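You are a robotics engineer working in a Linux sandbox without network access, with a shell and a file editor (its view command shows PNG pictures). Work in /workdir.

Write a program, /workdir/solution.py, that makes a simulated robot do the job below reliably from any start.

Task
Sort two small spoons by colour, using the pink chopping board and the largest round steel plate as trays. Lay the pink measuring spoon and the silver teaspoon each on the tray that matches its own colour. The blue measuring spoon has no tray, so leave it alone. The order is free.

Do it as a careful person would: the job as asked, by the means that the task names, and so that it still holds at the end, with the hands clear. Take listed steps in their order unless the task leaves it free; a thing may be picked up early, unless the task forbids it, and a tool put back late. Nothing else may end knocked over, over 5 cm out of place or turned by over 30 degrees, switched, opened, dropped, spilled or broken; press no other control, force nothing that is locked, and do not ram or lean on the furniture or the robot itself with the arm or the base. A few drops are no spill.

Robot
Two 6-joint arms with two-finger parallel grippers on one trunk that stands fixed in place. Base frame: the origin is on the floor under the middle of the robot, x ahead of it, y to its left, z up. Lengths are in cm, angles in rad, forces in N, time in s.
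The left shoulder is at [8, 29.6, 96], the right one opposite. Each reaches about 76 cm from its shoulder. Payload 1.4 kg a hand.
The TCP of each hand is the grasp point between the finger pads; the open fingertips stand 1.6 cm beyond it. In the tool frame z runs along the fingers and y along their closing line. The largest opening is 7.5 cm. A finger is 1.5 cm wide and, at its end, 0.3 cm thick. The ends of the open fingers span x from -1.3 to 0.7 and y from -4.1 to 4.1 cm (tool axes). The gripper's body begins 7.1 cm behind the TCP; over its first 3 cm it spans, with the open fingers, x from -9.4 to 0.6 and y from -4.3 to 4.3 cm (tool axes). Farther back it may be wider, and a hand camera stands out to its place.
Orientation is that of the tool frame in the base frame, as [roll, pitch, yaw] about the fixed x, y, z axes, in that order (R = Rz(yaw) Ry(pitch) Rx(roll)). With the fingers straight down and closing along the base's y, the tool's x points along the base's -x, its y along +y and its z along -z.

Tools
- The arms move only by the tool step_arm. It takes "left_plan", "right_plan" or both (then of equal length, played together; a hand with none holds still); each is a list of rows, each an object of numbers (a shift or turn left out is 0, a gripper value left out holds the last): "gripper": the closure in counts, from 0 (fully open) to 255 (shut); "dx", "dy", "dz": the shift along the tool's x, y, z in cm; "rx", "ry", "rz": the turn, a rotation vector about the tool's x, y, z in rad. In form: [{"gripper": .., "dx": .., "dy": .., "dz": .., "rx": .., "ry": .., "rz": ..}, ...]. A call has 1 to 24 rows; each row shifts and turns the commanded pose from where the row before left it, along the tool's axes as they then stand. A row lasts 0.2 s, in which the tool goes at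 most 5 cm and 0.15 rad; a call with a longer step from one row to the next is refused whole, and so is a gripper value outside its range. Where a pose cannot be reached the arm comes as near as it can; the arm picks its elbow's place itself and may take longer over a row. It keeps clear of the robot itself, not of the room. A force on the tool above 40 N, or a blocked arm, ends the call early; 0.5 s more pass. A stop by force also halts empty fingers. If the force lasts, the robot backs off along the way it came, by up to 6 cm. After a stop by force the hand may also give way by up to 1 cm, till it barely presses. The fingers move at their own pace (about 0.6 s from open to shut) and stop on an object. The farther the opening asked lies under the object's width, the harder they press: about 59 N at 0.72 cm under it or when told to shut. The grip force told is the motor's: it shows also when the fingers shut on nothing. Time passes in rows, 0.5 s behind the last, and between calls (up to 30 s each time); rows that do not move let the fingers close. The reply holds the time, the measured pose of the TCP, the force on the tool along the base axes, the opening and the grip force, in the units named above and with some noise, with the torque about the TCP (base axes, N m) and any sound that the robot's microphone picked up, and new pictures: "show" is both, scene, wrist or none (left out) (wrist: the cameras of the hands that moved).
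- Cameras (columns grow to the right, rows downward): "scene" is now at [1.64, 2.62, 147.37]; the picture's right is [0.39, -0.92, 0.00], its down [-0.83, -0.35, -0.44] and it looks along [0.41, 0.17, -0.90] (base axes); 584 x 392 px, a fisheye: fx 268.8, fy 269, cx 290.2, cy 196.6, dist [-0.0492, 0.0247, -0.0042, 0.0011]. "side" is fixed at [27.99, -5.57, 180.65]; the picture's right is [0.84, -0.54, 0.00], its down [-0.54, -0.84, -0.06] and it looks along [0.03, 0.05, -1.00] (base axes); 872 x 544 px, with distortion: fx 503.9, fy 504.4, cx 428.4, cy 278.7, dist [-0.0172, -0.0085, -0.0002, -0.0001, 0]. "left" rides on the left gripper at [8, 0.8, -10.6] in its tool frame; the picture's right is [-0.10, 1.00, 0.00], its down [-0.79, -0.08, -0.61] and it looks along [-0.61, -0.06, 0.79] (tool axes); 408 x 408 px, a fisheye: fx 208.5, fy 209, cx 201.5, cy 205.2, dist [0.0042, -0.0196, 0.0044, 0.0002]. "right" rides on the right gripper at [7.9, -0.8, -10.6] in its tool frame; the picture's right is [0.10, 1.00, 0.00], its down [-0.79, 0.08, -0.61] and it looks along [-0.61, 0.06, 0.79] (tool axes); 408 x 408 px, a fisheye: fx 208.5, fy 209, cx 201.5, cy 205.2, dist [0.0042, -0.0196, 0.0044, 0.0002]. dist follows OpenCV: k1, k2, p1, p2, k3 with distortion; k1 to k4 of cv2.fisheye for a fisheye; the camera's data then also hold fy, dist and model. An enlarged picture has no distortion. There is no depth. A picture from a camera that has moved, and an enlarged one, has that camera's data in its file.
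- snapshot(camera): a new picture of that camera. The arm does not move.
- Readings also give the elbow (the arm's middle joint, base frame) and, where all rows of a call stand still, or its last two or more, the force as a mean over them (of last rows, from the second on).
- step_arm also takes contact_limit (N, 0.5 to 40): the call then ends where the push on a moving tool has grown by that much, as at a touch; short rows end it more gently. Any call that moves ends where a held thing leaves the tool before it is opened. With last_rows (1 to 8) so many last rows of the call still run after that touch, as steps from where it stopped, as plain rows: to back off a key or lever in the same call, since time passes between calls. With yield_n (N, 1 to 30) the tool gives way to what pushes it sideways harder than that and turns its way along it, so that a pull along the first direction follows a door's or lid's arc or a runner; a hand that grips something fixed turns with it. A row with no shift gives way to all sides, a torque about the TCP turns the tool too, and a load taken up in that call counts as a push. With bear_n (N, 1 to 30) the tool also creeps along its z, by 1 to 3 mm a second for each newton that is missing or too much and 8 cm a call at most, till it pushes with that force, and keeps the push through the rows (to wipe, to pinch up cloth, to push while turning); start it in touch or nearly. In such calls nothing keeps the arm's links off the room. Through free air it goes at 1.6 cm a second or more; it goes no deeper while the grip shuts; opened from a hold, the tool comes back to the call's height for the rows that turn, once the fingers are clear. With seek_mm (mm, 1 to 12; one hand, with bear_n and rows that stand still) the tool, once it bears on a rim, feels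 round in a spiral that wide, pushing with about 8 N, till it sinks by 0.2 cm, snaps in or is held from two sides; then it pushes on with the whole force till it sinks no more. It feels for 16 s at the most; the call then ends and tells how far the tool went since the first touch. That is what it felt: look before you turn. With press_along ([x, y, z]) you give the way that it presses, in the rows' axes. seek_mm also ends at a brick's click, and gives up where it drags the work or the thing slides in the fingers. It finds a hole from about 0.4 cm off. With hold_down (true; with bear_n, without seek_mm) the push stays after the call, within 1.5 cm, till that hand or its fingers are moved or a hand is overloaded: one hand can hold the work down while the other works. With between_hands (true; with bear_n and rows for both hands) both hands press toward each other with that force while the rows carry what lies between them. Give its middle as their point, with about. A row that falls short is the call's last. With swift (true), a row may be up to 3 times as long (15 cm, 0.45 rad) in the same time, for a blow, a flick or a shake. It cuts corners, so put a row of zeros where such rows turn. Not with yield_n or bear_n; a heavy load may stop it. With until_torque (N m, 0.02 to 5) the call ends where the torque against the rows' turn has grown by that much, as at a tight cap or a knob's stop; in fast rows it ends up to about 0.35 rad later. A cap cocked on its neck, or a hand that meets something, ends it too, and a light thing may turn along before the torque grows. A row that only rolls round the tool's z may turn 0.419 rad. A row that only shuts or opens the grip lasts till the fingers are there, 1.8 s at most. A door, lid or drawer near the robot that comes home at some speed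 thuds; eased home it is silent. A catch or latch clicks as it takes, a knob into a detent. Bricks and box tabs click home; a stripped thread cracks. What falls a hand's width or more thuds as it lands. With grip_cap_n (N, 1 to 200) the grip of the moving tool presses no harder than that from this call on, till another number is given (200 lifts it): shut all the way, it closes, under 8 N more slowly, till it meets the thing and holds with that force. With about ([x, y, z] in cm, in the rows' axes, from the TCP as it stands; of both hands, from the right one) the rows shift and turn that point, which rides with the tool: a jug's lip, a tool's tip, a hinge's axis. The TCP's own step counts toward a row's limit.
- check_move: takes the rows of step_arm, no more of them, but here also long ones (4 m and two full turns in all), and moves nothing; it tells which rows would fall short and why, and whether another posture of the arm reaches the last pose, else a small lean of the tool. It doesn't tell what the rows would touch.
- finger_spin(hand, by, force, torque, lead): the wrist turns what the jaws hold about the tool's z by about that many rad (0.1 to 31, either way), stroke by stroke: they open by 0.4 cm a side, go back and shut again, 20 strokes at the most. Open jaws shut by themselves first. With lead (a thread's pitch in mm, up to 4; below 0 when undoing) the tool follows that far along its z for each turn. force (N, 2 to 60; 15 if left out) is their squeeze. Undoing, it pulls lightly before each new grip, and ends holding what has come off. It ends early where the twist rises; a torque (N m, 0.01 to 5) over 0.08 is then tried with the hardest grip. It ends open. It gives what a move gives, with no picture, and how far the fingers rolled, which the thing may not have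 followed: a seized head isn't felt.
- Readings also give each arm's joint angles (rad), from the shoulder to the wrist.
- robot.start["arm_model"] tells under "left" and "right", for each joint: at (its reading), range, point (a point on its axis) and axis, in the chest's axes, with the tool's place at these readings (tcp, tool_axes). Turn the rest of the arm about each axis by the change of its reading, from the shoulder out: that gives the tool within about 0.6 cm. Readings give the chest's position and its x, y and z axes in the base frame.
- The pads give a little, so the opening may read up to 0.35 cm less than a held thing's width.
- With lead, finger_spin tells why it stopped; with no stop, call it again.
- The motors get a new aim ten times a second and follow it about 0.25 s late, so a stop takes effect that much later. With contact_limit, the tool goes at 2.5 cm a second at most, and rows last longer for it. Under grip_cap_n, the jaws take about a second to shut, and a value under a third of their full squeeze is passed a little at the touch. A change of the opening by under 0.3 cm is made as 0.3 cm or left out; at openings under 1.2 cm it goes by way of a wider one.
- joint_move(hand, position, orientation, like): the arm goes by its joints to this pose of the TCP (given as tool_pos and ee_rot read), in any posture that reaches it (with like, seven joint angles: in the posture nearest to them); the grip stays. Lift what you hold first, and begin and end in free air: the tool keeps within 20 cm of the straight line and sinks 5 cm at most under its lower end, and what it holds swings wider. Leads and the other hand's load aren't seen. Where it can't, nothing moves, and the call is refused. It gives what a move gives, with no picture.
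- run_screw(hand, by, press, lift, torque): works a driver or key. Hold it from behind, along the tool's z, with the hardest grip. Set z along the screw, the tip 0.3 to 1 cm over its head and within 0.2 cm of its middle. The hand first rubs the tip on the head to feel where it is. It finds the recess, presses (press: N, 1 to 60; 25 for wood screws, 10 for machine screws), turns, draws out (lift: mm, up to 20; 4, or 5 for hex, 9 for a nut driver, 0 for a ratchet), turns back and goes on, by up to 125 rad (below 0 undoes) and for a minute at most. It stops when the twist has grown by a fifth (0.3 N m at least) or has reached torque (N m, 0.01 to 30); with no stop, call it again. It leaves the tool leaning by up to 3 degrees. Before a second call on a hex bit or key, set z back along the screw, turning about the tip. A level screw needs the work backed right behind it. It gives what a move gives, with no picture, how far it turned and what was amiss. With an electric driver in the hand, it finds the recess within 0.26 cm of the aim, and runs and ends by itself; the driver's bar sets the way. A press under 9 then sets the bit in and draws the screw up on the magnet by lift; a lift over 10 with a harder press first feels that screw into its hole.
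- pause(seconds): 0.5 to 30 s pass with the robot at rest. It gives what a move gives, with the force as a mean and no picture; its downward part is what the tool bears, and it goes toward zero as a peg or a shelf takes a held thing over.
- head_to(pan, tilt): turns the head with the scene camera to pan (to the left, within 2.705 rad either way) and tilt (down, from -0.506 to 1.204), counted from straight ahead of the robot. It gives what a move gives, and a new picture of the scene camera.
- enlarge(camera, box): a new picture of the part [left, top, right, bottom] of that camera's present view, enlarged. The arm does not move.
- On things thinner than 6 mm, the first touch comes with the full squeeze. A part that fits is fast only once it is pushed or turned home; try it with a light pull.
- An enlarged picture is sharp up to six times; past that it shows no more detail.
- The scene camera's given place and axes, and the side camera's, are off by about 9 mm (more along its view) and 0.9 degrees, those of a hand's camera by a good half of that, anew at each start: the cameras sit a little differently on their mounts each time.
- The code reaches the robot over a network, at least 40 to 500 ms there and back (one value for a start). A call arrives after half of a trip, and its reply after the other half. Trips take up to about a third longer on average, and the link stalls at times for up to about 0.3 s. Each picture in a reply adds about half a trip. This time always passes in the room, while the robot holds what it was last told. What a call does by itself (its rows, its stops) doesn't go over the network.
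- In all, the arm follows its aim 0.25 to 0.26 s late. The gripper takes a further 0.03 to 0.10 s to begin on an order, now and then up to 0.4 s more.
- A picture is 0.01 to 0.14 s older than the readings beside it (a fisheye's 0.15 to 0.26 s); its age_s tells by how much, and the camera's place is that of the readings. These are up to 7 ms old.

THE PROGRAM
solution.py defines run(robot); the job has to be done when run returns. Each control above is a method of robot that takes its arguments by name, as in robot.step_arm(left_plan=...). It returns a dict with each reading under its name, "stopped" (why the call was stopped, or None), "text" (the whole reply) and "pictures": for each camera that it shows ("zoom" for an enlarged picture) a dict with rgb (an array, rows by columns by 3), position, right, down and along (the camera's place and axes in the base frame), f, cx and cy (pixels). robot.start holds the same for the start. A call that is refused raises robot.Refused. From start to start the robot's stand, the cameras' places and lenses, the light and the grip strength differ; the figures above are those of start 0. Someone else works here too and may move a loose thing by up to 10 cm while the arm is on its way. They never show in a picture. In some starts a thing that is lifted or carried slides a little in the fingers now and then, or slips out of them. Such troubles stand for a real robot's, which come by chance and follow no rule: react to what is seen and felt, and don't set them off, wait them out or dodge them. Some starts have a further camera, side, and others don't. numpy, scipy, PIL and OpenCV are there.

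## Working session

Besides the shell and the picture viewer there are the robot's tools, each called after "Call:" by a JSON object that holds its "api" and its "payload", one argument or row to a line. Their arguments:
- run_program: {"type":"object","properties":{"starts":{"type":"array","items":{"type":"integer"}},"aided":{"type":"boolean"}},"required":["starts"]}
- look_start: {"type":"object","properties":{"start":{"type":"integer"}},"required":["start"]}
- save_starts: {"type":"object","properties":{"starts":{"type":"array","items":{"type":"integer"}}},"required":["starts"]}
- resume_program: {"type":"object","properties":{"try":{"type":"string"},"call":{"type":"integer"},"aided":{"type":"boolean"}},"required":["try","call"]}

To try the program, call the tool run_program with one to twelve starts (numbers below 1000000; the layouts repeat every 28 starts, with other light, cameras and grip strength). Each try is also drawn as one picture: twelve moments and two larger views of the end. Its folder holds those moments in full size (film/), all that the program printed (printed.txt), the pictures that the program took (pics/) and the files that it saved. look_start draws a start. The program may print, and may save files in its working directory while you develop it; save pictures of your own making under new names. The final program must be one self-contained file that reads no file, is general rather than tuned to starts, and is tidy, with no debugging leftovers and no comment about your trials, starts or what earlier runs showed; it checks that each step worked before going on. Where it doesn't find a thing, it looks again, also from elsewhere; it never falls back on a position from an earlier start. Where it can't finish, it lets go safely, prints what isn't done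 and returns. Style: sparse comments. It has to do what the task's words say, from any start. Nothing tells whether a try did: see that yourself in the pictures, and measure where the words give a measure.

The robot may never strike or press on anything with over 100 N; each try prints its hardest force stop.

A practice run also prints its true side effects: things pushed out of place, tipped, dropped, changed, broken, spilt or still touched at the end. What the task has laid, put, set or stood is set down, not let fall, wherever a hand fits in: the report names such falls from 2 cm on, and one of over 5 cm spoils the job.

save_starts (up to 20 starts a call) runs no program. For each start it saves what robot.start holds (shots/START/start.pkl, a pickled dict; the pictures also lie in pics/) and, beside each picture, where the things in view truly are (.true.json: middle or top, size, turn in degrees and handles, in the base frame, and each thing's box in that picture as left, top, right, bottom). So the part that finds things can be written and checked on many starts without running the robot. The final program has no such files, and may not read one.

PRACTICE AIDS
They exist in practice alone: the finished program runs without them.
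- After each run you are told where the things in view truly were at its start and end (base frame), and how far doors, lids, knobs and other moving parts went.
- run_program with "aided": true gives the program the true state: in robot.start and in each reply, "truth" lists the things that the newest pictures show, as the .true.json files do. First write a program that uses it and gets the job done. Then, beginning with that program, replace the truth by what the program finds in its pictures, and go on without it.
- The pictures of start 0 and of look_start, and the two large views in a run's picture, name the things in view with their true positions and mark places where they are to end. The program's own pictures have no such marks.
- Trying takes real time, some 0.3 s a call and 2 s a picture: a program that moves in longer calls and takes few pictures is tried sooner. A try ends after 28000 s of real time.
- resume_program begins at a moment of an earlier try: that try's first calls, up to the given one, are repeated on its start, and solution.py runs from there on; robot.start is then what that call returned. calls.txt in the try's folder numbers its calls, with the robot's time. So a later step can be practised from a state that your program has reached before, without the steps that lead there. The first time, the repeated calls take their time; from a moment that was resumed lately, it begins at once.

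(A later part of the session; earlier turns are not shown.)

Call:
{"api": "run_program", "payload": {
  "starts": [17,21,22,23,24,25,26,27],
  "aided": true
}}

```text
start 17: the program ran to its end; ended at 520 s after 361 calls; force stops 0; side effects: none; picture: runs/011_start17/film.png
truly, at the start (base frame, cm): measuring spoon middle [40.6, -2.9, 77.2], turned -45.0 degrees; chopping board middle [59.4, 16.3, 76.6], turned -45.0 degrees; teaspoon middle [57.3, 14.2, 77.9], turned -45.0 degrees; large steel plate middle [35.4, -2.8, 77.2], turned -45.0 degrees; measuring spoon middle [50.7, -22.4, 76.6], turned -45.0 degrees; small spoon middle [61.3, -19.3, 82.3], turned -134.0 degrees; long spoon middle [63.2, -21.9, 88.0], turned -151.0 degrees; small spoon middle [64.1, -16.0, 81.4], turned 45.0 degrees; long spoon middle [66.5, -17.4, 88.0], turned 73.0 degrees; long spoon middle [65.0, -22.2, 86.1], turned -116.0 degrees; long spoon middle [65.4, -23.9, 88.0], turned -163.0 degrees; cutlery caddy middle [66.6, -21.3, 83.4], turned -45.0 degrees; drink stirrer middle [69.5, -19.8, 89.8], turned 56.0 degrees; long spoon middle [67.4, -25.3, 87.0], turned -118.0 degrees; drink stirrer middle [69.2, -27.1, 88.4], turned -136.0 degrees; long spoon middle [70.3, -21.9, 87.4], turned 16.0 degrees
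truly, at the end (base frame, cm): measuring spoon middle [53.8, 11.4, 78.1], turned 116.0 degrees; chopping board middle [59.6, 16.4, 76.6], turned -45.0 degrees; teaspoon middle [35.3, -4.7, 77.1], turned -7.0 degrees; large steel plate middle [35.1, -5.0, 77.2], turned -29.0 degrees; measuring spoon middle [50.7, -22.4, 76.6], turned -45.0 degrees; long spoon middle [63.2, -21.9, 88.0], turned -151.0 degrees
truly, parts that move: mixer safety pin slides from 0 (shut) to 4 (open) mm: -0 at the start, -0 to -0 on the way, -0 at the end; mixer drive coupling turns from 0 (shut) to 360 (open) degrees: 0 at the start, 0 to 0 on the way, 0 at the end
trouble the plate is not where it was seen
Done: both spoons lie on their trays.

start 21: the program ran to its end; ended at 471 s after 297 calls; force stops 0; side effects: thali was pushed out of place; thali was dropped, not set down; picture: runs/011_start21/film.png
truly, at the start (base frame, cm): measuring spoon middle [40.6, -2.9, 77.2], turned -45.0 degrees; chopping board middle [59.4, 16.3, 76.6], turned -45.0 degrees; teaspoon middle [57.3, 14.1, 77.9], turned -45.0 degrees; large steel plate middle [35.4, -2.8, 77.2], turned -45.0 degrees; measuring spoon middle [50.7, -22.5, 76.6], turned -45.0 degrees; long spoon middle [63.2, -21.9, 88.0], turned -151.0 degrees; small spoon middle [61.3, -19.3, 82.3], turned -134.0 degrees; long spoon middle [65.0, -22.3, 86.1], turned -116.0 degrees; long spoon middle [66.5, -17.4, 88.0], turned 73.0 degrees; small spoon middle [64.1, -16.1, 81.4], turned 45.0 degrees; long spoon middle [65.4, -24.0, 88.0], turned -163.0 degrees; long spoon middle [67.4, -25.3, 87.0], turned -118.0 degrees; cutlery caddy middle [66.6, -21.4, 83.4], turned -45.0 degrees; drink stirrer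 middle [69.5, -19.8, 89.8], turned 56.0 degrees; drink stirrer middle [69.2, -27.1, 88.4], turned -136.0 degrees; long spoon middle [69.2, -27.8, 88.0], turned -97.0 degrees
truly, at the end (base frame, cm): measuring spoon middle [29.9, -29.8, 2.6], turned -5.0 degrees; chopping board middle [59.4, 16.3, 76.6], turned -45.0 degrees; teaspoon middle [45.7, -1.7, 76.7], turned -72.0 degrees; large steel plate middle [35.3, -30.2, 1.7], turned 176.0 degrees; measuring spoon middle [50.7, -22.5, 76.6], turned -45.0 degrees
truly, parts that move: mixer safety pin slides from 0 (shut) to 4 (open) mm: -0 at the start, -0 to -0 on the way, -0 at the end; mixer drive coupling turns from 0 (shut) to 360 (open) degrees: 0 at the start, 0 to 0 on the way, 0 at the end
trouble the teaspoon slipped out of the fingers
trouble the fingers shut on nothing
trouble the plate is not where it was seen
trouble the teaspoon slipped out of the fingers
trouble no surface was felt under the fingers
the board and the plate were not both found
trouble the pink measuring spoon is out of reach
the board and the plate were not both found
trouble the pink measuring spoon is out of reach
the board and the plate were not both found
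trouble the pink measuring spoon is out of reach
the board and the plate were not both found
trouble the pink measuring spoon is out of reach
the board and the plate were not both found
Done: both spoons lie on their trays.

start 22: the program ran to its end; ended at 660 s after 430 calls; force stops 0; side effects: blue measure was pushed out of place; thali was pushed out of place; measuring spoon was let fall 5 cm into its place; picture: runs/011_start22/film.png
truly, at the start (base frame, cm): measuring spoon middle [40.6, -2.9, 77.2], turned -45.0 degrees; chopping board middle [59.4, 16.3, 76.6], turned -45.0 degrees; teaspoon middle [57.3, 14.1, 77.9], turned -45.0 degrees; large steel plate middle [35.4, -2.8, 77.2], turned -45.0 degrees; measuring spoon middle [50.7, -22.5, 76.6], turned -45.0 degrees; small spoon middle [61.3, -19.3, 82.3], turned -134.0 degrees; long spoon middle [63.2, -21.9, 88.0], turned -151.0 degrees; small spoon middle [64.1, -16.1, 81.4], turned 45.0 degrees; long spoon middle [65.0, -22.3, 86.1], turned -116.0 degrees; long spoon middle [66.5, -17.4, 88.0], turned 73.0 degrees; long spoon middle [65.4, -24.0, 88.0], turned -163.0 degrees; cutlery caddy middle [66.6, -21.4, 83.4], turned -45.0 degrees; long spoon middle [67.4, -25.3, 87.0], turned -118.0 degrees; drink stirrer middle [69.5, -19.8, 89.8], turned 56.0 degrees; drink stirrer middle [69.2, -27.1, 88.4], turned -136.0 degrees; long spoon middle [70.2, -21.9, 87.4], turned 16.0 degrees
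truly, at the end (base frame, cm): measuring spoon middle [52.8, -2.4, 76.4], turned -44.0 degrees; chopping board middle [59.6, 16.4, 76.6], turned -45.0 degrees; teaspoon middle [39.3, -15.2, 77.1], turned -10.0 degrees; large steel plate middle [42.7, -12.7, 77.2], turned 6.0 degrees; measuring spoon middle [54.6, -26.5, 76.6], turned -50.0 degrees
truly, parts that move: mixer safety pin slides from 0 (shut) to 4 (open) mm: -0 at the start, -0 to -0 on the way, -0 at the end; mixer drive coupling turns from 0 (shut) to 360 (open) degrees: 0 at the start, 0 to 0 on the way, 0 at the end
trouble the teaspoon did not stay in place
trouble the pink measuring spoon slipped out of the fingers
trouble the board is not where it was seen
trouble the board is not where it was seen
Done: both spoons lie on their trays.

start 23: the program ran to its end; ended at 509 s after 311 calls; force stops 0; side effects: pink measure on the floor; thali was pushed out of place; thali was dropped, not set down; picture: runs/011_start23/film.png
truly, at the start (base frame, cm): measuring spoon middle [40.6, -2.9, 77.2], turned -45.0 degrees; chopping board middle [59.4, 16.3, 76.6], turned -45.0 degrees; teaspoon middle [57.3, 14.2, 77.9], turned -45.0 degrees; large steel plate middle [35.4, -2.8, 77.2], turned -45.0 degrees; measuring spoon middle [50.7, -22.4, 76.6], turned -45.0 degrees; small spoon middle [61.3, -19.3, 82.3], turned -134.0 degrees; long spoon middle [63.2, -21.9, 88.0], turned -151.0 degrees; small spoon middle [64.1, -16.0, 81.4], turned 45.0 degrees; long spoon middle [66.5, -17.4, 88.0], turned 73.0 degrees; long spoon middle [65.0, -22.2, 86.1], turned -116.0 degrees; long spoon middle [65.4, -23.9, 88.0], turned -163.0 degrees; cutlery caddy middle [66.6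, -21.3, 83.4], turned -45.0 degrees; drink stirrer middle [69.5, -19.8, 89.8], turned 56.0 degrees; long spoon middle [67.4, -25.3, 87.0], turned -118.0 degrees; long spoon middle [70.3, -21.9, 87.4], turned 16.0 degrees; drink stirrer middle [69.2, -27.1, 88.4], turned -136.0 degrees
truly, at the end (base frame, cm): measuring spoon middle [29.1, -40.3, 1.4], turned 57.0 degrees; chopping board middle [59.4, 16.3, 76.6], turned -45.0 degrees; teaspoon middle [40.8, 4.3, 76.7], turned -52.0 degrees; large steel plate middle [27.2, -10.7, 4.4], turned 43.0 degrees; measuring spoon middle [50.7, -22.4, 76.6], turned -45.0 degrees
trouble the fingers shut on nothing
trouble the plate is not where it was seen
trouble the teaspoon slipped out of the fingers
trouble no surface was felt under the fingers
the board and the plate were not both found
trouble the pink measuring spoon is out of reach
the board and the plate were not both found
trouble the pink measuring spoon is out of reach
the board and the plate were not both found
trouble the pink measuring spoon is out of reach
the board and the plate were not both found
trouble the pink measuring spoon is out of reach
the board and the plate were not both found
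Done: both spoons lie on their trays.

start 24: the program ran to its end; ended at 433 s after 305 calls; force stops 0; side effects: thali was pushed out of place; picture: runs/011_start24/film.png
truly, at the start (base frame, cm): measuring spoon middle [40.6, -2.9, 77.2], turned -45.0 degrees; chopping board middle [59.4, 16.3, 76.6], turned -45.0 degrees; teaspoon middle [57.3, 14.2, 77.9], turned -45.0 degrees; large steel plate middle [35.4, -2.8, 77.2], turned -45.0 degrees; measuring spoon middle [50.7, -22.4, 76.6], turned -45.0 degrees; long spoon middle [63.2, -21.9, 88.0], turned -151.0 degrees; long spoon middle [65.4, -23.9, 88.0], turned -163.0 degrees; long spoon middle [65.0, -22.2, 86.1], turned -116.0 degrees; long spoon middle [67.4, -25.3, 87.0], turned -118.0 degrees; small spoon middle [61.3, -19.3, 82.3], turned -134.0 degrees; drink stirrer middle [69.2, -27.1, 88.4], turned -136.0 degrees; long spoon middle [69.2, -27.8, 88.0], turned -97.0 degrees; small spoon middle [64.1, -16.0, 81.4], turned 45.0 degrees
truly, at the end (base frame, cm): measuring spoon middle [60.2, 15.1, 78.1], turned 14.0 degrees; chopping board middle [59.4, 16.3, 76.6], turned -45.0 degrees; teaspoon middle [33.7, -9.5, 77.1], turned -51.0 degrees; large steel plate middle [36.3, -9.0, 77.2], turned -42.0 degrees; measuring spoon middle [50.7, -22.4, 76.6], turned -45.0 degrees
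Done: both spoons lie on their trays.

start 25: the program ran to its end; ended at 606 s after 333 calls; force stops 0; side effects: measuring spoon was let fall 5 cm into its place; picture: runs/011_start25/film.png
truly, at the start (base frame, cm): measuring spoon middle [40.6, -2.9, 77.2], turned -45.0 degrees; chopping board middle [59.4, 16.3, 76.6], turned -45.0 degrees; teaspoon middle [57.3, 14.2, 77.9], turned -45.0 degrees; large steel plate middle [35.4, -2.8, 77.2], turned -45.0 degrees; measuring spoon middle [50.7, -22.4, 76.6], turned -45.0 degrees; long spoon middle [63.2, -21.9, 88.0], turned -151.0 degrees; long spoon middle [65.4, -23.9, 88.0], turned -163.0 degrees; long spoon middle [65.0, -22.2, 86.1], turned -116.0 degrees; long spoon middle [67.4, -25.3, 87.0], turned -118.0 degrees; small spoon middle [61.3, -19.3, 82.3], turned -134.0 degrees; drink stirrer middle [69.2, -27.1, 88.4], turned -136.0 degrees; long spoon middle [69.2, -27.8, 88.0], turned -97.0 degrees
truly, at the end (base frame, cm): measuring spoon middle [46.5, 2.9, 76.9], turned -47.0 degrees; chopping board middle [59.5, 16.4, 76.6], turned -45.0 degrees; teaspoon middle [32.9, -9.5, 77.1], turned -62.0 degrees; large steel plate middle [33.6, -7.1, 77.2], turned -44.0 degrees; measuring spoon middle [50.7, -22.4, 76.6], turned -45.0 degrees; long spoon middle [63.2, -21.9, 88.0], turned -151.0 degrees
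truly, parts that move: mixer rotor turns from 0 (shut) to 360 (open) degrees: 0 at the start, 0 to 0 on the way, 0 at the end
trouble the fingers shut on nothing
trouble the fingers shut on nothing
trouble the fingers shut on nothing
trouble the fingers shut on nothing
Done: both spoons lie on their trays.

start 26: the program ran to its end; ended at 550 s after 378 calls; force stops 0; side effects: pink measure on the floor; pink measure was dropped, not set down; measuring spoon was let fall 93 cm into its place; picture: runs/011_start26/film.png
truly, at the start (base frame, cm): measuring spoon middle [40.6, -2.9, 77.2], turned -45.0 degrees; chopping board middle [59.4, 16.3, 76.6], turned -45.0 degrees; teaspoon middle [57.3, 14.2, 77.9], turned -45.0 degrees; large steel plate middle [35.4, -2.8, 77.2], turned -45.0 degrees; measuring spoon middle [50.7, -22.4, 76.6], turned -45.0 degrees; long spoon middle [63.2, -21.9, 88.0], turned -151.0 degrees; long spoon middle [65.4, -23.9, 88.0], turned -163.0 degrees; long spoon middle [65.0, -22.2, 86.1], turned -116.0 degrees; long spoon middle [67.4, -25.3, 87.0], turned -118.0 degrees; small spoon middle [61.3, -19.3, 82.3], turned -134.0 degrees; drink stirrer middle [69.2, -27.1, 88.4], turned -136.0 degrees; long spoon middle [69.2, -27.8, 88.0], turned -97.0 degrees
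truly, at the end (base frame, cm): measuring spoon middle [28.6, 45.0, 0.9], turned -179.0 degrees; chopping board middle [59.6, 16.4, 76.6], turned -45.0 degrees; teaspoon middle [35.4, -1.8, 77.1], turned -79.0 degrees; large steel plate middle [34.1, -2.0, 77.2], turned -46.0 degrees; measuring spoon middle [50.7, -22.4, 76.6], turned -45.0 degrees
truly, parts that move: mixer rotor turns from 0 (shut) to 360 (open) degrees: 0 at the start, 0 to 0 on the way, 0 at the end
trouble the teaspoon slipped out of the fingers
trouble the fingers shut on nothing
trouble the plate is not where it was seen
trouble the fingers missed the pink measuring spoon
trouble the pink measuring spoon slipped out of the fingers
trouble no surface was felt under the fingers
Done: both spoons lie on their trays.

start 27: the program ran to its end; ended at 645 s after 342 calls; force stops 0; side effects: thali was pushed out of place; measuring spoon was let fall 4 cm into its place; picture: runs/011_start27/film.png
truly, at the start (base frame, cm): measuring spoon middle [40.6, -2.9, 77.2], turned -45.0 degrees; chopping board middle [59.4, 16.3, 76.6], turned -45.0 degrees; teaspoon middle [57.3, 14.1, 77.9], turned -45.0 degrees; large steel plate middle [35.4, -2.8, 77.2], turned -45.0 degrees; measuring spoon middle [50.7, -22.5, 76.6], turned -45.0 degrees; small spoon middle [61.3, -19.3, 82.3], turned -134.0 degrees; long spoon middle [63.2, -21.9, 88.0], turned -151.0 degrees; small spoon middle [64.1, -16.1, 81.4], turned 45.0 degrees; long spoon middle [66.5, -17.4, 88.0], turned 73.0 degrees; long spoon middle [65.0, -22.3, 86.1], turned -116.0 degrees; long spoon middle [65.4, -24.0, 88.0], turned -163.0 degrees; cutlery caddy middle [66.6, -21.4, 83.4], turned -45.0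 degrees; drink stirrer middle [69.5, -19.8, 89.8], turned 56.0 degrees; long spoon middle [67.4, -25.3, 87.0], turned -118.0 degrees; drink stirrer middle [69.2, -27.1, 88.4], turned -136.0 degrees; long spoon middle [70.2, -21.9, 87.4], turned 16.0 degrees
truly, at the end (base frame, cm): measuring spoon middle [47.3, 3.9, 77.5], turned -71.0 degrees; chopping board middle [59.7, 16.4, 76.6], turned -45.0 degrees; teaspoon middle [39.1, 10.6, 78.4], turned -75.0 degrees; large steel plate middle [43.5, 12.8, 78.6], turned -43.0 degrees; measuring spoon middle [50.7, -22.5, 76.6], turned -45.0 degrees
truly, parts that move: mixer safety pin slides from 0 (shut) to 4 (open) mm: -0 at the start, -0 to -0 on the way, -0 at the end; mixer drive coupling turns from 0 (shut) to 360 (open) degrees: 0 at the start, 0 to 0 on the way, 0 at the end
trouble the fingers shut on nothing
trouble the fingers shut on nothing
trouble the fingers shut on nothing
Done: both spoons lie on their trays.
```

```bash
cd /workdir && cat > tr.sh <<'E'
#!/bin/bash
# compact trace: run from to
awk -v a=${2:-0} -v b=${3:-9999} '$1>=a && $1<=b' runs/$1/trace.txt | grep -vE "board \(|PLAN_|WITHDRAW|SURVEY|TRUTH blue" | cut -c1-${4:-130}
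E
chmod +x tr.sh; for n in 21 23; do echo == $n; ./tr.sh 011_start$n | grep -E "TRUTH|DROP|>>|ORACLE|plan|zoom" | awk '{print}' | head -70; done
```

```text
== 21
   0.0       TRUTH pink [40.6, -2.9, 77.2] -45.0 20 [75.7, 78.8]
   0.0       TRUTH board [59.4, 16.3, 76.6] -45.0 0 [76.0, 77.2]
   0.0       TRUTH tea [57.3, 14.1, 77.9] -45.0 0 [77.2, 78.6]
   0.0       TRUTH plate [35.4, -2.8, 77.2] -45.0 0 [76.0, 78.4]
   7.2 spoon tea zoom (58.1 14.9 -44) 0.68 err(0.0 1.1 1) 3.6s
   7.2 spoon pink zoom (41.3 -2.2 -47) 0.44 err(0.0 1.0 -2) 4.6s
  20.6   plan (57.5+15.5j) -44.0 [18.] 0.0s
  22.9   plan (56.8+14.3j) -44.0 [18.] 0.0s
  50.3 DROP teaspoon (8.4+4.5j)
  58.4       TRUTH tea [45.4, 2.4, 78.2] -32.0 8 [76.5, 79.9]
  58.4 spoon tea zoom (59.3 32.6 48) 0.20 err(-4.2 33.0 80) 2.6s
  58.4 spoon pink zoom (41.4 -2.3 -46) 0.44 err(0.1 1.0 -1) 2.5s
  58.4 ORACLE survey teaspoon
  64.8   plan (44.2+3.1j) -32.0 [18.] 0.0s
  69.7 ORACLE track
  69.7   plan (42.5+4.2j) -32.0 [18.] 0.0s
  72.3 ORACLE track
  86.4 ORACLE track
  94.5 DROP teaspoon (11.8+8.3j)
 103.1       TRUTH pink [39.9, -3.1, 77.2] -62.0 20 [75.7, 78.8]
 103.1       TRUTH tea [48.7, 2.6, 77.3] -70.0 15 [75.4, 79.2]
 103.1       TRUTH plate [36.6, -3.5, 77.2] -44.0 0 [76.0, 78.4]
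 103.1 spoon tea zoom (49.0 3.4 -72) 0.40 err(-0.6 0.5 -2) 2.9s
 103.1 spoon pink zoom (40.7 -2.7 -64) 0.46 err(-0.0 0.9 -2) 3.0s
 110.1   plan (47.3+8.5j) -72.0 [18.] 0.0s
 115.1   plan (46.5+7.9j) -66.0 [18.] 0.0s
 140.4 >> trouble the teaspoon slipped out of the fingers
 147.9       TRUTH tea [48.5, 2.9, 77.3] -68.0 9 [75.6, 79.0]
 147.9 spoon tea zoom (48.9 3.6 -72) 0.37 err(-0.5 0.7 -4) 2.4s
 147.9 spoon pink zoom (40.5 -2.5 -63) 0.44 err(-0.1 1.0 -2) 2.3s
 154.7   plan (47.2+8.7j) -72.0 [18.] 0.0s
 159.6   plan (46+8.6j) -66.0 [18.] 0.0s
 185.6 DROP teaspoon (4.2+3.2j)
 194.5       TRUTH pink [34.3, -7.9, 77.2] -82.0 20 [75.7, 78.8]
 194.5       TRUTH tea [44.0, -4.0, 76.7] -72.0 5 [75.9, 77.5]
 194.5       TRUTH plate [31.2, -7.0, 77.2] -65.0 0 [76.0, 78.4]
 194.5 spoon tea zoom (49.6 1.1 -48) 0.22 err(-3.1 6.9 24) 2.3s
 194.5 spoon pink zoom (34.7 -7.3 -84) 0.79 err(-0.5 0.5 -2) 3.1s
 194.5 ORACLE survey teaspoon
 201.4   plan (44.2-4.6j) -72.0 [18.] 0.0s
 206.7 ORACLE track
 206.7   plan (43.7-3.1j) -72.0 [18.] 0.0s
 209.1 ORACLE track
 220.4       TRUTH plate [31.5, -7.0, 77.2] -68.0 0 [76.0, 78.4]
 220.4 ORACLE track
 223.7 >> trouble the fingers shut on nothing
 233.6       TRUTH pink [35.3, -7.7, 77.2] -84.0 20 [75.7, 78.8]
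 233.6       TRUTH tea [44.5, -3.9, 76.7] -72.0 13 [75.7, 77.8]
 233.6       TRUTH plate [32.6, -6.6, 77.2] -68.0 0 [76.0, 78.4]
 233.6 spoon tea zoom (45.2 19.0 50) 0.20 err(-21.6 7.8 122) 2.2s
 233.6 spoon pink zoom (35.8 -7.1 -87) 0.75 err(-0.5 0.5 -3) 2.1s
 233.6 ORACLE survey teaspoon
 240.7   plan (44.2-3j) -72.0 [18.] 0.0s
 245.8 ORACLE track
 245.8   plan (44.1-2.6j) -72.0 [18.] 0.0s
 248.2 ORACLE track
 262.3 ORACLE track
 265.6   plan (29.3-5.5j) -87.0 [] 0.0s
 275.7       TRUTH pink [12.8, -5.2, 72.2] -72.0 50 [69.9, 74.6]
 275.7       TRUTH plate [19.9, -3.8, 76.2] -88.0 30 [67.2, 85.2]
 275.7 >> trouble the plate is not where it was seen
 315.1       TRUTH pink [24.9, -9.7, 77.2] -59.0 20 [75.7, 78.8]
 315.1       TRUTH tea [46.3, -2.7, 76.7] -71.0 18 [75.6, 77.9]
 315.1       TRUTH plate [32.3, -6.1, 77.2] -77.0 0 [76.0, 78.4]
 315.1 spoon tea zoom (58.2 31.8 49) 0.23 err(-28.8 22.5 120) 2.4s
 315.1 spoon pink zoom (25.3 -9.2 -61) 0.82 err(-0.2 0.6 -2) 2.2s
 315.1 ORACLE survey teaspoon
 321.6   plan (46-1.8j) -71.0 [18.] 0.0s
 326.6 ORACLE track
 326.6   plan (46.5-3.3j) -71.0 [18.] 0.0s
== 23
   0.0       TRUTH pink [40.6, -2.9, 77.2] -45.0 20 [75.7, 78.8]
   0.0       TRUTH board [59.4, 16.3, 76.6] -45.0 0 [76.0, 77.2]
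   0.0       TRUTH tea [57.3, 14.2, 77.9] -45.0 0 [77.2, 78.6]
   0.0       TRUTH plate [35.4, -2.8, 77.2] -45.0 0 [76.0, 78.4]
   6.5 spoon tea zoom (57.5 14.2 -45) 0.68 err(0.2 0.2 0) 4.8s
   6.5 spoon pink zoom (40.5 -2.8 -48) 0.75 err(-0.1 0.1 -3) 3.1s
  20.7   plan (56.9+14.8j) -45.0 [20.] 0.0s
  23.2   plan (57+14.7j) -45.0 [22.] 0.0s
  53.5 DROP teaspoon (6.8+3.3j)
  62.6       TRUTH tea [41.5, 0.5, 77.1] -53.0 13 [76.1, 78.2]
  62.6 spoon tea zoom (41.1 1.1 -53) 0.36 err(-0.7 0.0 0) 2.4s
  62.6 spoon pink zoom (40.6 -2.8 -49) 0.75 err(-0.0 0.1 -3) 2.0s
  69.3   plan (37.5+5.8j) -53.0 [18.] 0.0s
  73.9   plan (41.1+2.1j) -53.0 [18.] 0.0s
  77.1 ORACLE track
  79.6 ORACLE track
  94.6       TRUTH pink [40.2, -3.6, 77.2] -51.0 20 [75.7, 78.8]
  94.6 ORACLE track
 104.3 DROP teaspoon (12+5.6j)
 111.6       TRUTH pink [39.7, -4.1, 77.2] -50.0 20 [75.7, 78.8]
 111.6       TRUTH tea [46.8, 0.9, 76.7] -59.0 13 [75.7, 77.8]
 111.6       TRUTH plate [34.9, -3.5, 77.2] -46.0 0 [76.0, 78.4]
 111.6 spoon tea zoom (58.9 31.8 46) 0.22 err(-20.2 26.3 105) 2.4s
 111.6 spoon pink zoom (39.4 -3.9 -54) 0.75 err(-0.3 -0.1 -4) 3.5s
 111.6 ORACLE survey teaspoon
 119.0   plan (47.1+0.4j) -59.0 [18.] 0.0s
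 124.4 ORACLE track
 124.4   plan (46.3+1.7j) -59.0 [18.] 0.0s
 127.3 ORACLE track
 143.7 ORACLE track
 154.1 DROP teaspoon (5.7+3j)
 163.0       TRUTH pink [28.4, -15.8, 77.3] -29.0 12 [76.0, 78.6]
 163.0       TRUTH tea [46.0, 0.5, 76.7] -57.0 18 [75.6, 77.9]
 163.0       TRUTH plate [32.2, -8.9, 77.2] -23.0 0 [76.0, 78.4]
 163.0 spoon tea zoom (57.6 30.7 47) 0.26 err(-19.1 26.2 104) 2.4s
 163.0 spoon pink zoom (27.7 -15.2 -31) 0.83 err(-0.9 0.2 -2) 2.4s
 163.0 ORACLE survey teaspoon
 170.1   plan (45.5+1.3j) -57.0 [18.] 0.0s
 175.1 ORACLE track
 175.1   plan (45.5+1.3j) -57.0 [18.] 0.0s
 177.9 ORACLE track
 194.2 ORACLE track
 202.8 DROP teaspoon (8.5+10.4j)
 213.1       TRUTH tea [41.9, 2.2, 76.7] -39.0 18 [75.6, 77.9]
 213.1 spoon tea zoom (58.1 31.4 48) 0.26 err(-5.7 32.9 87) 2.7s
 213.1 spoon pink zoom (27.6 -15.2 -32) 0.83 err(-1.0 0.1 -3) 2.2s
 213.1 ORACLE survey teaspoon
 220.2   plan (42.4+1.8j) -39.0 [18.] 0.0s
 225.4 ORACLE track
 225.4   plan (41.2+2.8j) -39.0 [18.] 0.0s
 228.2 ORACLE track
 241.4       TRUTH plate [32.3, -9.2, 77.2] -26.0 0 [76.0, 78.4]
 241.4 ORACLE track
 245.0 >> trouble the fingers shut on nothing
 254.4       TRUTH pink [28.9, -15.1, 77.2] -27.0 20 [75.7, 78.8]
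 254.4       TRUTH plate [33.1, -8.1, 77.2] -25.0 0 [76.0, 78.4]
 254.4 spoon tea zoom (57.9 31.0 48) 0.25 err(-5.7 32.4 87) 2.8s
 254.4 spoon pink zoom (28.3 -14.6 -31) 0.80 err(-0.8 0.2 -4) 3.2s
 254.4 ORACLE survey teaspoon
 261.5   plan (41.2+2.8j) -39.0 [18.] 0.0s
 266.4 ORACLE track
 266.4   plan (41.2+2.8j) -39.0 [18.] 0.0s
 269.2 ORACLE track
 271.5 ORACLE track
 287.6 ORACLE track
 290.7   plan (33.8-5.9j) -39.0 [] 0.0s
 299.6       TRUTH pink [25.0, -21.7, 72.5] -22.0 47 [69.4, 75.6]
 299.6       TRUTH tea [41.2, 1.4, 76.7] -31.0 18 [75.6, 77.9]
 299.6       TRUTH plate [27.8, -14.8, 76.1] -21.0 28 [67.5, 84.7]
 299.6 >> trouble the plate is not where it was seen
```

```bash
cd /workdir && for n in 17 21 22 23 24 25 26 27; do echo == $n; ./tr.sh 011_start$n | grep -E "TRUTH (tea|plate|pink)|DROP|>>| l 7 .*gap (0|1|2)\.[0-9]+ " | grep -v "^   0.0" | sed -E 's/ +/ /g; s/F \[[^]]*\]//' | cut -c1-90; done | head -260
```

```text
== 17
 41.0 #27 l 7 [57.52 14.58 76.89]  gap 0.48 31.3 
 50.5 DROP teaspoon (7+5.3j)
 59.2 TRUTH tea [41.6, 2.1, 77.1] -58.0 18 [76.0, 78.3]
 86.1 TRUTH pink [40.8, -3.0, 77.2] -46.0 20 [75.7, 78.8]
 86.1 TRUTH tea [41.8, 1.9, 77.1] -59.0 18 [76.0, 78.3]
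 89.3 #60 l 7 [41.65 2.68 76.08]  gap 0.51 30.2 
 93.2 DROP teaspoon (5.4+4.3j)
 101.2 TRUTH pink [40.3, -2.8, 77.2] -45.0 20 [75.7, 78.8]
 101.2 TRUTH tea [40.5, 2.0, 77.1] -42.0 18 [76.0, 78.3]
 101.2 TRUTH plate [34.9, -2.8, 77.2] -45.0 0 [76.0, 78.4]
 132.2 #88 l 7 [40.69 2.24 76.08]  gap 0.48 30.7 
 137.9 DROP teaspoon (9.3+9.4j)
 146.5 TRUTH pink [40.2, -3.1, 77.2] -45.0 20 [75.7, 78.8]
 146.5 TRUTH tea [45.5, 8.2, 77.9] -59.0 18 [76.8, 79.1]
 146.5 TRUTH plate [34.8, -3.2, 77.2] -46.0 0 [76.0, 78.4]
 178.8 #120 l 7 [44.85 9.54 76.86]  gap 0.57 32.1 
 182.6 DROP teaspoon (10.3+9.5j)
 190.6 TRUTH tea [45.1, 5.7, 77.4] -36.0 19 [75.6, 79.3]
 220.2 #147 l 7 [43.56 6.91 76.91]  gap 0.87 31.8 
 229.1 TRUTH pink [15.5, -9.9, 70.1] -48.0 54 [67.7, 72.5]
 229.1 TRUTH plate [21.2, -5.9, 74.6] -64.0 34 [64.6, 84.6]
 229.1 >> trouble the plate is not where it was seen
 259.4 TRUTH pink [33.4, -12.0, 77.2] -18.0 20 [75.7, 78.8]
 259.4 TRUTH tea [45.8, 7.3, 77.7] -17.0 18 [76.3, 79.1]
 259.4 TRUTH plate [36.6, -4.4, 77.2] -37.0 0 [76.0, 78.4]
 291.9 #201 l 7 [45.65 7.53 76.81]  gap 0.48 30.6 
 300.0 TRUTH tea [37.0, -3.8, 81.4] -13.0 17 [80.0, 82.8]
 317.4 TRUTH tea [37.1, -4.2, 77.1] -13.0 18 [76.0, 78.3]
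 329.5 TRUTH pink [33.6, -11.7, 77.2] -19.0 20 [75.7, 78.8]
 329.5 TRUTH tea [37.3, -3.5, 77.1] -13.0 13 [76.1, 78.2]
 329.5 TRUTH plate [36.9, -4.2, 77.2] -37.0 0 [76.0, 78.4]
 373.6 #261 l 7 [ 34.13 -11.2 76.3 ]  gap 1.05 28.1 
 383.0 DROP pink measuring spoon (9.8+4.9j)
 389.5 TRUTH pink [54.4, 0.7, 77.4] -158.0 7 [75.7, 79.1]
 389.5 TRUTH tea [37.2, -4.2, 77.1] -13.0 13 [76.1, 78.2]
 389.5 TRUTH plate [36.6, -5.1, 77.2] -37.0 0 [76.0, 78.4]
 423.5 #295 l 7 [54.53 1.33 76.71]  gap 0.87 35.1 
 432.1 DROP pink measuring spoon (4.7+4.9j)
 440.9 TRUTH pink [42.4, -2.0, 77.3] 116.0 20 [75.7, 78.8]
 440.9 TRUTH tea [35.0, -4.6, 77.1] -7.0 18 [76.0, 78.3]
 440.9 TRUTH plate [34.7, -5.0, 77.2] -29.0 0 [76.0, 78.4]
 472.8 #327 l 7 [43.04 -1.37 76.16]  gap 0.93 32.8 
 484.2 TRUTH pink [53.7, 11.2, 81.4] 116.0 20 [79.6, 83.1]
 484.2 TRUTH plate [35.1, -5.0, 77.2] -29.0 0 [76.0, 78.4]
 499.8 TRUTH pink [53.8, 11.4, 78.1] 116.0 21 [76.5, 79.6]
 519.1 >> Done: both spoons lie on their trays.
== 21
 41.5 #27 l 7 [57.25 14.31 77.31]  gap 0.51 32.9 
 50.3 DROP teaspoon (8.4+4.5j)
 58.4 TRUTH tea [45.4, 2.4, 78.2] -32.0 8 [76.5, 79.9]
 89.7 #59 l 7 [43.01 3.66 76.57]  gap 1.09 26.8 
 94.5 DROP teaspoon (11.8+8.3j)
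 103.1 TRUTH pink [39.9, -3.1, 77.2] -62.0 20 [75.7, 78.8]
 103.1 TRUTH tea [48.7, 2.6, 77.3] -70.0 15 [75.4, 79.2]
 103.1 TRUTH plate [36.6, -3.5, 77.2] -44.0 0 [76.0, 78.4]
 137.4 #90 l 7 [46.76 6.76 77.31]  gap 0.73 30.8 
 140.4 >> trouble the teaspoon slipped out of the fingers
 147.9 TRUTH tea [48.5, 2.9, 77.3] -68.0 9 [75.6, 79.0]
 179.6 #116 l 7 [46.27 8.49 77.3 ]  gap 0.82 31.5 
 185.6 DROP teaspoon (4.2+3.2j)
 194.5 TRUTH pink [34.3, -7.9, 77.2] -82.0 20 [75.7, 78.8]
 194.5 TRUTH tea [44.0, -4.0, 76.7] -72.0 5 [75.9, 77.5]
 194.5 TRUTH plate [31.2, -7.0, 77.2] -65.0 0 [76.0, 78.4]
 220.4 TRUTH plate [31.5, -7.0, 77.2] -68.0 0 [76.0, 78.4]
 223.7 #143 l 7 [44.21 -3.34 78.65]  gap 0.0 40.9 
 223.7 >> trouble the fingers shut on nothing
 233.6 TRUTH pink [35.3, -7.7, 77.2] -84.0 20 [75.7, 78.8]
 233.6 TRUTH tea [44.5, -3.9, 76.7] -72.0 13 [75.7, 77.8]
 233.6 TRUTH plate [32.6, -6.6, 77.2] -68.0 0 [76.0, 78.4]
 265.6 #169 l 7 [44.1 -2.77 76.69]  gap 1.13 24.4 
 275.7 TRUTH pink [12.8, -5.2, 72.2] -72.0 50 [69.9, 74.6]
 275.7 TRUTH plate [19.9, -3.8, 76.2] -88.0 30 [67.2, 85.2]
 275.7 >> trouble the plate is not where it was seen
 315.1 TRUTH pink [24.9, -9.7, 77.2] -59.0 20 [75.7, 78.8]
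 315.1 TRUTH tea [46.3, -2.7, 76.7] -71.0 18 [75.6, 77.9]
 315.1 TRUTH plate [32.3, -6.1, 77.2] -77.0 0 [76.0, 78.4]
 346.8 #227 l 7 [46.62 -3.41 76.26]  gap 0.47 34.3 
 349.4 >> trouble the teaspoon slipped out of the fingers
 357.5 TRUTH tea [45.7, -1.7, 76.7] -72.0 18 [75.6, 77.9]
 393.0 >> trouble no surface was felt under the fingers
 404.2 TRUTH pink [29.9, -29.8, 2.6] -5.0 10 [0.5, 4.7]
 404.2 TRUTH plate [35.3, -30.2, 1.7] 176.0 0 [0.5, 2.9]
 412.9 >> the board and the plate were not both found
 414.8 >> trouble the pink measuring spoon is out of reach
 427.8 >> the board and the plate were not both found
 429.7 >> trouble the pink measuring spoon is out of reach
 442.3 >> the board and the plate were not both found
 444.0 >> trouble the pink measuring spoon is out of reach
 456.2 >> the board and the plate were not both found
 458.2 >> trouble the pink measuring spoon is out of reach
 470.9 >> the board and the plate were not both found
 470.9 >> Done: both spoons lie on their trays.
== 22
 25.6 TRUTH tea [51.3, 10.8, 77.9] -52.0 13 [76.9, 79.0]
 49.3 #32 l 7 [51.14 11.05 77.33]  gap 0.51 31.3 
 58.0 DROP teaspoon (3.5+4.3j)
 67.4 TRUTH pink [39.4, -4.3, 77.2] -29.0 20 [75.7, 78.8]
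 67.4 TRUTH tea [38.0, 1.6, 77.1] -49.0 18 [76.0, 78.3]
 99.6 #64 l 7 [37.76 1.91 76.67]  gap 0.53 30.7 
 103.5 DROP teaspoon (4.5+4.1j)
 112.4 TRUTH pink [39.9, -4.0, 77.2] -31.0 20 [75.7, 78.8]
 112.4 TRUTH tea [39.9, 0.8, 77.1] -47.0 18 [76.0, 78.3]
 112.4 TRUTH plate [36.1, -2.2, 77.2] -47.0 0 [76.0, 78.4]
 145.2 #92 l 7 [39.62 1.07 76.67]  gap 0.54 30.9 
 150.4 DROP teaspoon (7.7+7.3j)
 159.8 TRUTH pink [40.2, -3.8, 77.2] -31.0 20 [75.7, 78.8]
 159.8 TRUTH tea [43.3, 4.7, 78.0] -55.0 21 [75.6, 80.4]
 159.8 TRUTH plate [36.4, -2.0, 77.2] -47.0 0 [76.0, 78.4]
 189.2 #118 l 7 [43.28 4.63 78.26]  gap 0.5 31.1 
 192.7 DROP teaspoon (8.1+9.2j)
 201.6 TRUTH pink [40.9, -4.1, 77.2] -28.0 20 [75.7, 78.8]
 201.6 TRUTH tea [43.8, 7.6, 78.2] -78.0 16 [75.8, 80.7]
 201.6 TRUTH plate [37.0, -2.5, 77.2] -44.0 0 [76.0, 78.4]
 239.3 >> trouble the teaspoon did not stay in place
 282.8 #178 l 7 [43.61 10.09 77.3 ]  gap 0.69 48.9 
 292.5 TRUTH tea [33.0, -2.1, 81.4] -45.0 17 [78.7, 84.1]
 312.3 TRUTH tea [33.7, -3.1, 77.8] -46.0 10 [76.0, 79.6]
 325.4 TRUTH pink [40.4, -4.3, 77.2] -26.0 20 [75.7, 78.8]
 325.4 TRUTH tea [33.0, -3.5, 77.1] -46.0 18 [76.0, 78.3]
 325.4 TRUTH plate [36.4, -2.9, 77.2] -42.0 0 [76.0, 78.4]
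 362.3 TRUTH pink [40.7, -4.6, 77.2] -27.0 20 [75.7, 78.8]
 362.3 TRUTH tea [33.3, -3.7, 77.1] -46.0 18 [76.0, 78.3]
 362.3 TRUTH plate [36.7, -3.2, 77.2] -42.0 0 [76.0, 78.4]
 365.6 #236 l 7 [40.32 -5.35 76.78]  gap 0.96 29.9 
 371.8 DROP pink measuring spoon (11.5+2.4j)
 379.6 TRUTH pink [47.4, -4.0, 78.9] 6.0 21 [75.5, 82.2]
 379.6 TRUTH plate [36.8, -2.9, 77.2] -41.0 0 [76.0, 78.4]
 391.8 TRUTH pink [47.6, -3.7, 79.0] -11.0 26 [75.2, 82.7]
 417.7 #269 l 7 [45.35 -3.39 76.76]  gap 0.83 35.6 
 423.4 DROP pink measuring spoon (13.1+3.5j)
 431.1 TRUTH pink [49.5, -0.1, 77.0] -62.0 178 [75.9, 78.0]
 468.5 #298 l 7 [48.35 1.35 77.49]  gap 1.38 26.3 
 472.5 >> trouble the pink measuring spoon slipped out of the fingers
 480.4 TRUTH pink [49.6, 0.3, 77.2] -57.0 160 [75.3, 79.0]
 480.4 TRUTH tea [34.3, -5.1, 77.1] -38.0 0 [76.4, 77.8]
 480.4 TRUTH plate [37.7, -4.5, 77.2] -30.0 0 [76.0, 78.4]
 519.4 #327 l 7 [49.08 0.8 77.5 ]  gap 1.26 28.2 
 531.1 TRUTH pink [49.4, -0.3, 76.4] -51.0 171 [74.5, 78.3]
 531.1 TRUTH tea [45.2, 7.0, 78.4] -20.0 26 [76.8, 80.1]
 531.1 TRUTH plate [48.2, 9.4, 79.1] -13.0 9 [75.4, 82.8]
 531.1 >> trouble the board is not where it was seen
 573.3 TRUTH pink [50.8, -3.2, 76.4] -53.0 172 [74.6, 78.3]
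 573.3 TRUTH tea [37.4, -9.5, 77.3] -23.0 20 [76.1, 78.5]
 573.3 TRUTH plate [40.6, -7.2, 77.5] -15.0 2 [75.7, 79.3]
 608.9 #391 l 7 [51.02 -3.9 76.99]  gap 1.07 25.7 
 621.4 TRUTH pink [52.5, -2.3, 76.4] -44.0 171 [74.5, 78.3]
 621.4 TRUTH tea [46.9, 4.7, 78.4] -7.0 27 [76.3, 80.4]
 621.4 TRUTH plate [50.1, 7.3, 79.3] 9.0 11 [74.8, 83.8]
 621.4 >> trouble the board is not where it was seen
 659.2 TRUTH pink [52.8, -2.4, 76.4] -44.0 171 [74.5, 78.3]
 659.2 TRUTH tea [39.3, -15.2, 77.1] -10.0 18 [76.0, 78.3]
 659.2 TRUTH plate [42.7, -12.7, 77.2] 6.0 0 [76.0, 78.4]
 659.2 >> Done: both spoons lie on their trays.
== 23
 43.1 #26 l 7 [57.39 14.65 76.96]  gap 0.52 32.6 
 53.5 DROP teaspoon (6.8+3.3j)
 62.6 TRUTH tea [41.5, 0.5, 77.1] -53.0 13 [76.1, 78.2]
 94.6 TRUTH pink [40.2, -3.6, 77.2] -51.0 20 [75.7, 78.8]
 97.9 #61 l 7 [41.08 1.29 76.38]  gap 0.55 31.1 
 104.3 DROP teaspoon (12+5.6j)
 111.6 TRUTH pink [39.7, -4.1, 77.2] -50.0 20 [75.7, 78.8]
 111.6 TRUTH tea [46.8, 0.9, 76.7] -59.0 13 [75.7, 77.8]
 111.6 TRUTH plate [34.9, -3.5, 77.2] -46.0 0 [76.0, 78.4]
 147.4 #91 l 7 [46.35 0.97 76.41]  gap 1.07 26.9 
 154.1 DROP teaspoon (5.7+3j)
 163.0 TRUTH pink [28.4, -15.8, 77.3] -29.0 12 [76.0, 78.6]
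 163.0 TRUTH tea [46.0, 0.5, 76.7] -57.0 18 [75.6, 77.9]
 163.0 TRUTH plate [32.2, -8.9, 77.2] -23.0 0 [76.0, 78.4]
 197.6 #122 l 7 [45.77 0.75 76.04]  gap 0.52 32.3 
 202.8 DROP teaspoon (8.5+10.4j)
 213.1 TRUTH tea [41.9, 2.2, 76.7] -39.0 18 [75.6, 77.9]
 241.4 TRUTH plate [32.3, -9.2, 77.2] -26.0 0 [76.0, 78.4]
 245.0 #149 l 7 [41.71 1.57 78.33]  gap 0.0 26.5 
 245.0 >> trouble the fingers shut on nothing
 254.4 TRUTH pink [28.9, -15.1, 77.2] -27.0 20 [75.7, 78.8]
 254.4 TRUTH plate [33.1, -8.1, 77.2] -25.0 0 [76.0, 78.4]
 290.7 #178 l 7 [41.3 2.05 76.36]  gap 1.04 26.6 
 299.6 TRUTH pink [25.0, -21.7, 72.5] -22.0 47 [69.4, 75.6]
 299.6 TRUTH tea [41.2, 1.4, 76.7] -31.0 18 [75.6, 77.9]
 299.6 TRUTH plate [27.8, -14.8, 76.1] -21.0 28 [67.5, 84.7]
 299.6 >> trouble the plate is not where it was seen
 341.7 TRUTH pink [29.9, -17.5, 77.2] -21.0 20 [75.7, 78.8]
 341.7 TRUTH tea [42.4, 3.0, 76.7] -37.0 13 [75.7, 77.8]
 341.7 TRUTH plate [33.5, -10.1, 77.2] -20.0 0 [76.0, 78.4]
 378.0 #240 l 7 [40.39 5.19 75.95]  gap 0.62 43.8 
 380.9 >> trouble the teaspoon slipped out of the fingers
 387.8 TRUTH tea [40.8, 4.3, 76.7] -52.0 5 [75.9, 77.5]
 429.3 >> trouble no surface was felt under the fingers
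 439.7 TRUTH pink [29.1, -40.3, 1.4] 57.0 20 [-0.2, 2.9]
 439.7 TRUTH plate [27.2, -10.7, 4.4] 43.0 15 [-1.0, 9.8]
 448.4 >> the board and the plate were not both found
 450.4 >> trouble the pink measuring spoon is out of reach
 463.4 >> the board and the plate were not both found
 465.3 >> trouble the pink measuring spoon is out of reach
 478.3 >> the board and the plate were not both found
 480.2 >> trouble the pink measuring spoon is out of reach
 493.6 >> the board and the plate were not both found
 495.5 >> trouble the pink measuring spoon is out of reach
 509.0 >> the board and the plate were not both found
 509.0 >> Done: both spoons lie on their trays.
== 24
 40.5 #30 l 7 [56.92 14.73 77.15]  gap 0.53 30.4 
 48.3 DROP teaspoon (7.6+5.9j)
 57.0 TRUTH tea [43.9, 3.3, 78.1] -73.0 22 [75.6, 80.7]
 86.2 #62 l 7 [43.08 5.67 77.15]  gap 1.3 26.7 
 92.3 DROP teaspoon (6.8+3j)
 100.7 TRUTH pink [40.5, -8.2, 77.2] -35.0 20 [75.7, 78.8]
 100.7 TRUTH tea [41.8, -1.5, 78.1] -63.0 13 [75.9, 80.3]
 100.7 TRUTH plate [35.2, -9.0, 77.2] -36.0 0 [76.0, 78.4]
 126.7 TRUTH pink [40.9, -8.6, 77.2] -39.0 20 [75.7, 78.8]
 126.7 TRUTH tea [42.6, -2.0, 78.1] -67.0 13 [75.9, 80.3]
 126.7 TRUTH plate [35.5, -9.1, 77.2] -40.0 0 [76.0, 78.4]
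 130.5 #90 l 7 [41.89 -1.35 77.88]  gap 0.55 30.4 
 133.6 DROP teaspoon (7.7+5.3j)
 142.9 TRUTH tea [42.4, -4.0, 77.1] -55.0 10 [76.1, 78.1]
 172.7 #118 l 7 [42.15 -3.56 76.51]  gap 0.53 31.0 
 178.2 DROP teaspoon (8.5+13.5j)
 186.9 TRUTH tea [42.5, 3.9, 76.7] -52.0 5 [75.9, 77.5]
 186.9 TRUTH plate [35.8, -8.9, 77.2] -40.0 0 [76.0, 78.4]
 217.5 #149 l 7 [41.19 5.44 75.99]  gap 0.62 30.1 
 226.4 TRUTH pink [40.7, -8.9, 77.2] -42.0 20 [75.7, 78.8]
 226.4 TRUTH tea [33.1, -9.2, 81.4] -50.0 3 [80.5, 82.3]
 226.4 TRUTH plate [35.6, -9.1, 77.2] -40.0 0 [76.0, 78.4]
 241.9 TRUTH tea [33.3, -9.6, 77.1] -50.0 3 [76.3, 77.9]
 253.8 TRUTH pink [41.2, -8.8, 77.2] -43.0 20 [75.7, 78.8]
 253.8 TRUTH tea [33.6, -9.4, 77.1] -51.0 18 [76.0, 78.3]
 253.8 TRUTH plate [36.2, -8.8, 77.2] -42.0 0 [76.0, 78.4]
 291.8 #205 l 7 [40.34 -8.76 76.58]  gap 0.85 39.5 
 298.0 DROP pink measuring spoon (8.8+5.8j)
 305.4 TRUTH pink [45.4, -2.3, 78.9] 1.0 26 [75.1, 82.8]
 339.1 #238 l 7 [40.78 -2.83 76.49]  gap 0.9 31.1 
 345.1 DROP pink measuring spoon (10.8+4.5j)
 352.6 TRUTH pink [45.9, -7.8, 77.8] 31.0 9 [76.2, 79.5]
 386.4 #267 l 7 [44.13 -9.1 76.59]  gap 0.97 27.0 
 399.0 TRUTH pink [59.5, 15.6, 82.6] 15.0 4 [81.2, 84.0]
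 413.8 TRUTH pink [60.2, 15.6, 78.6] 15.0 5 [77.1, 80.1]
 425.5 TRUTH pink [60.2, 15.1, 78.1] 14.0 20 [76.5, 79.6]
 432.4 >> Done: both spoons lie on their trays.
== 25
 28.7 TRUTH tea [63.7, 17.1, 77.9] -37.0 13 [76.9, 79.0]
 61.4 #35 l 7 [62.72 16.68 77.9 ]  gap 0.55 31.0 
 73.4 DROP teaspoon (8.2+10.3j)
 83.2 TRUTH tea [44.8, 8.3, 77.9] -54.0 13 [76.9, 79.0]
 122.5 #69 l 7 [43.32 10.33 77.76]  gap 0.64 37.0 
 130.0 DROP teaspoon (5.2+4.2j)
 140.1 TRUTH pink [39.3, -2.9, 77.2] -55.0 20 [75.7, 78.8]
 140.1 TRUTH tea [41.6, -1.1, 77.2] -61.0 176 [76.1, 78.3]
 178.6 #99 l 7 [41.31 -0.7 77.21]  gap 0.62 32.1 
 184.8 DROP teaspoon (7.4+9.3j)
 194.6 TRUTH pink [39.6, -2.8, 77.2] -56.0 20 [75.7, 78.8]
 194.6 TRUTH tea [40.9, 3.4, 77.1] -43.0 13 [76.1, 78.2]
 194.6 TRUTH plate [35.7, -2.7, 77.2] -45.0 0 [76.0, 78.4]
 226.4 TRUTH pink [39.9, -3.1, 77.2] -57.0 20 [75.7, 78.8]
 226.4 TRUTH tea [41.3, 3.1, 77.1] -45.0 13 [76.0, 78.2]
 230.0 #126 l 7 [39.24 5.21 78.73]  gap 0.0 18.6 
 230.0 >> trouble the fingers shut on nothing
 240.7 TRUTH pink [39.3, -3.8, 77.2] -55.0 20 [75.7, 78.8]
 240.7 TRUTH tea [40.1, 2.1, 77.1] -42.0 18 [76.0, 78.3]
 240.7 TRUTH plate [35.2, -3.9, 77.2] -44.0 0 [76.0, 78.4]
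```

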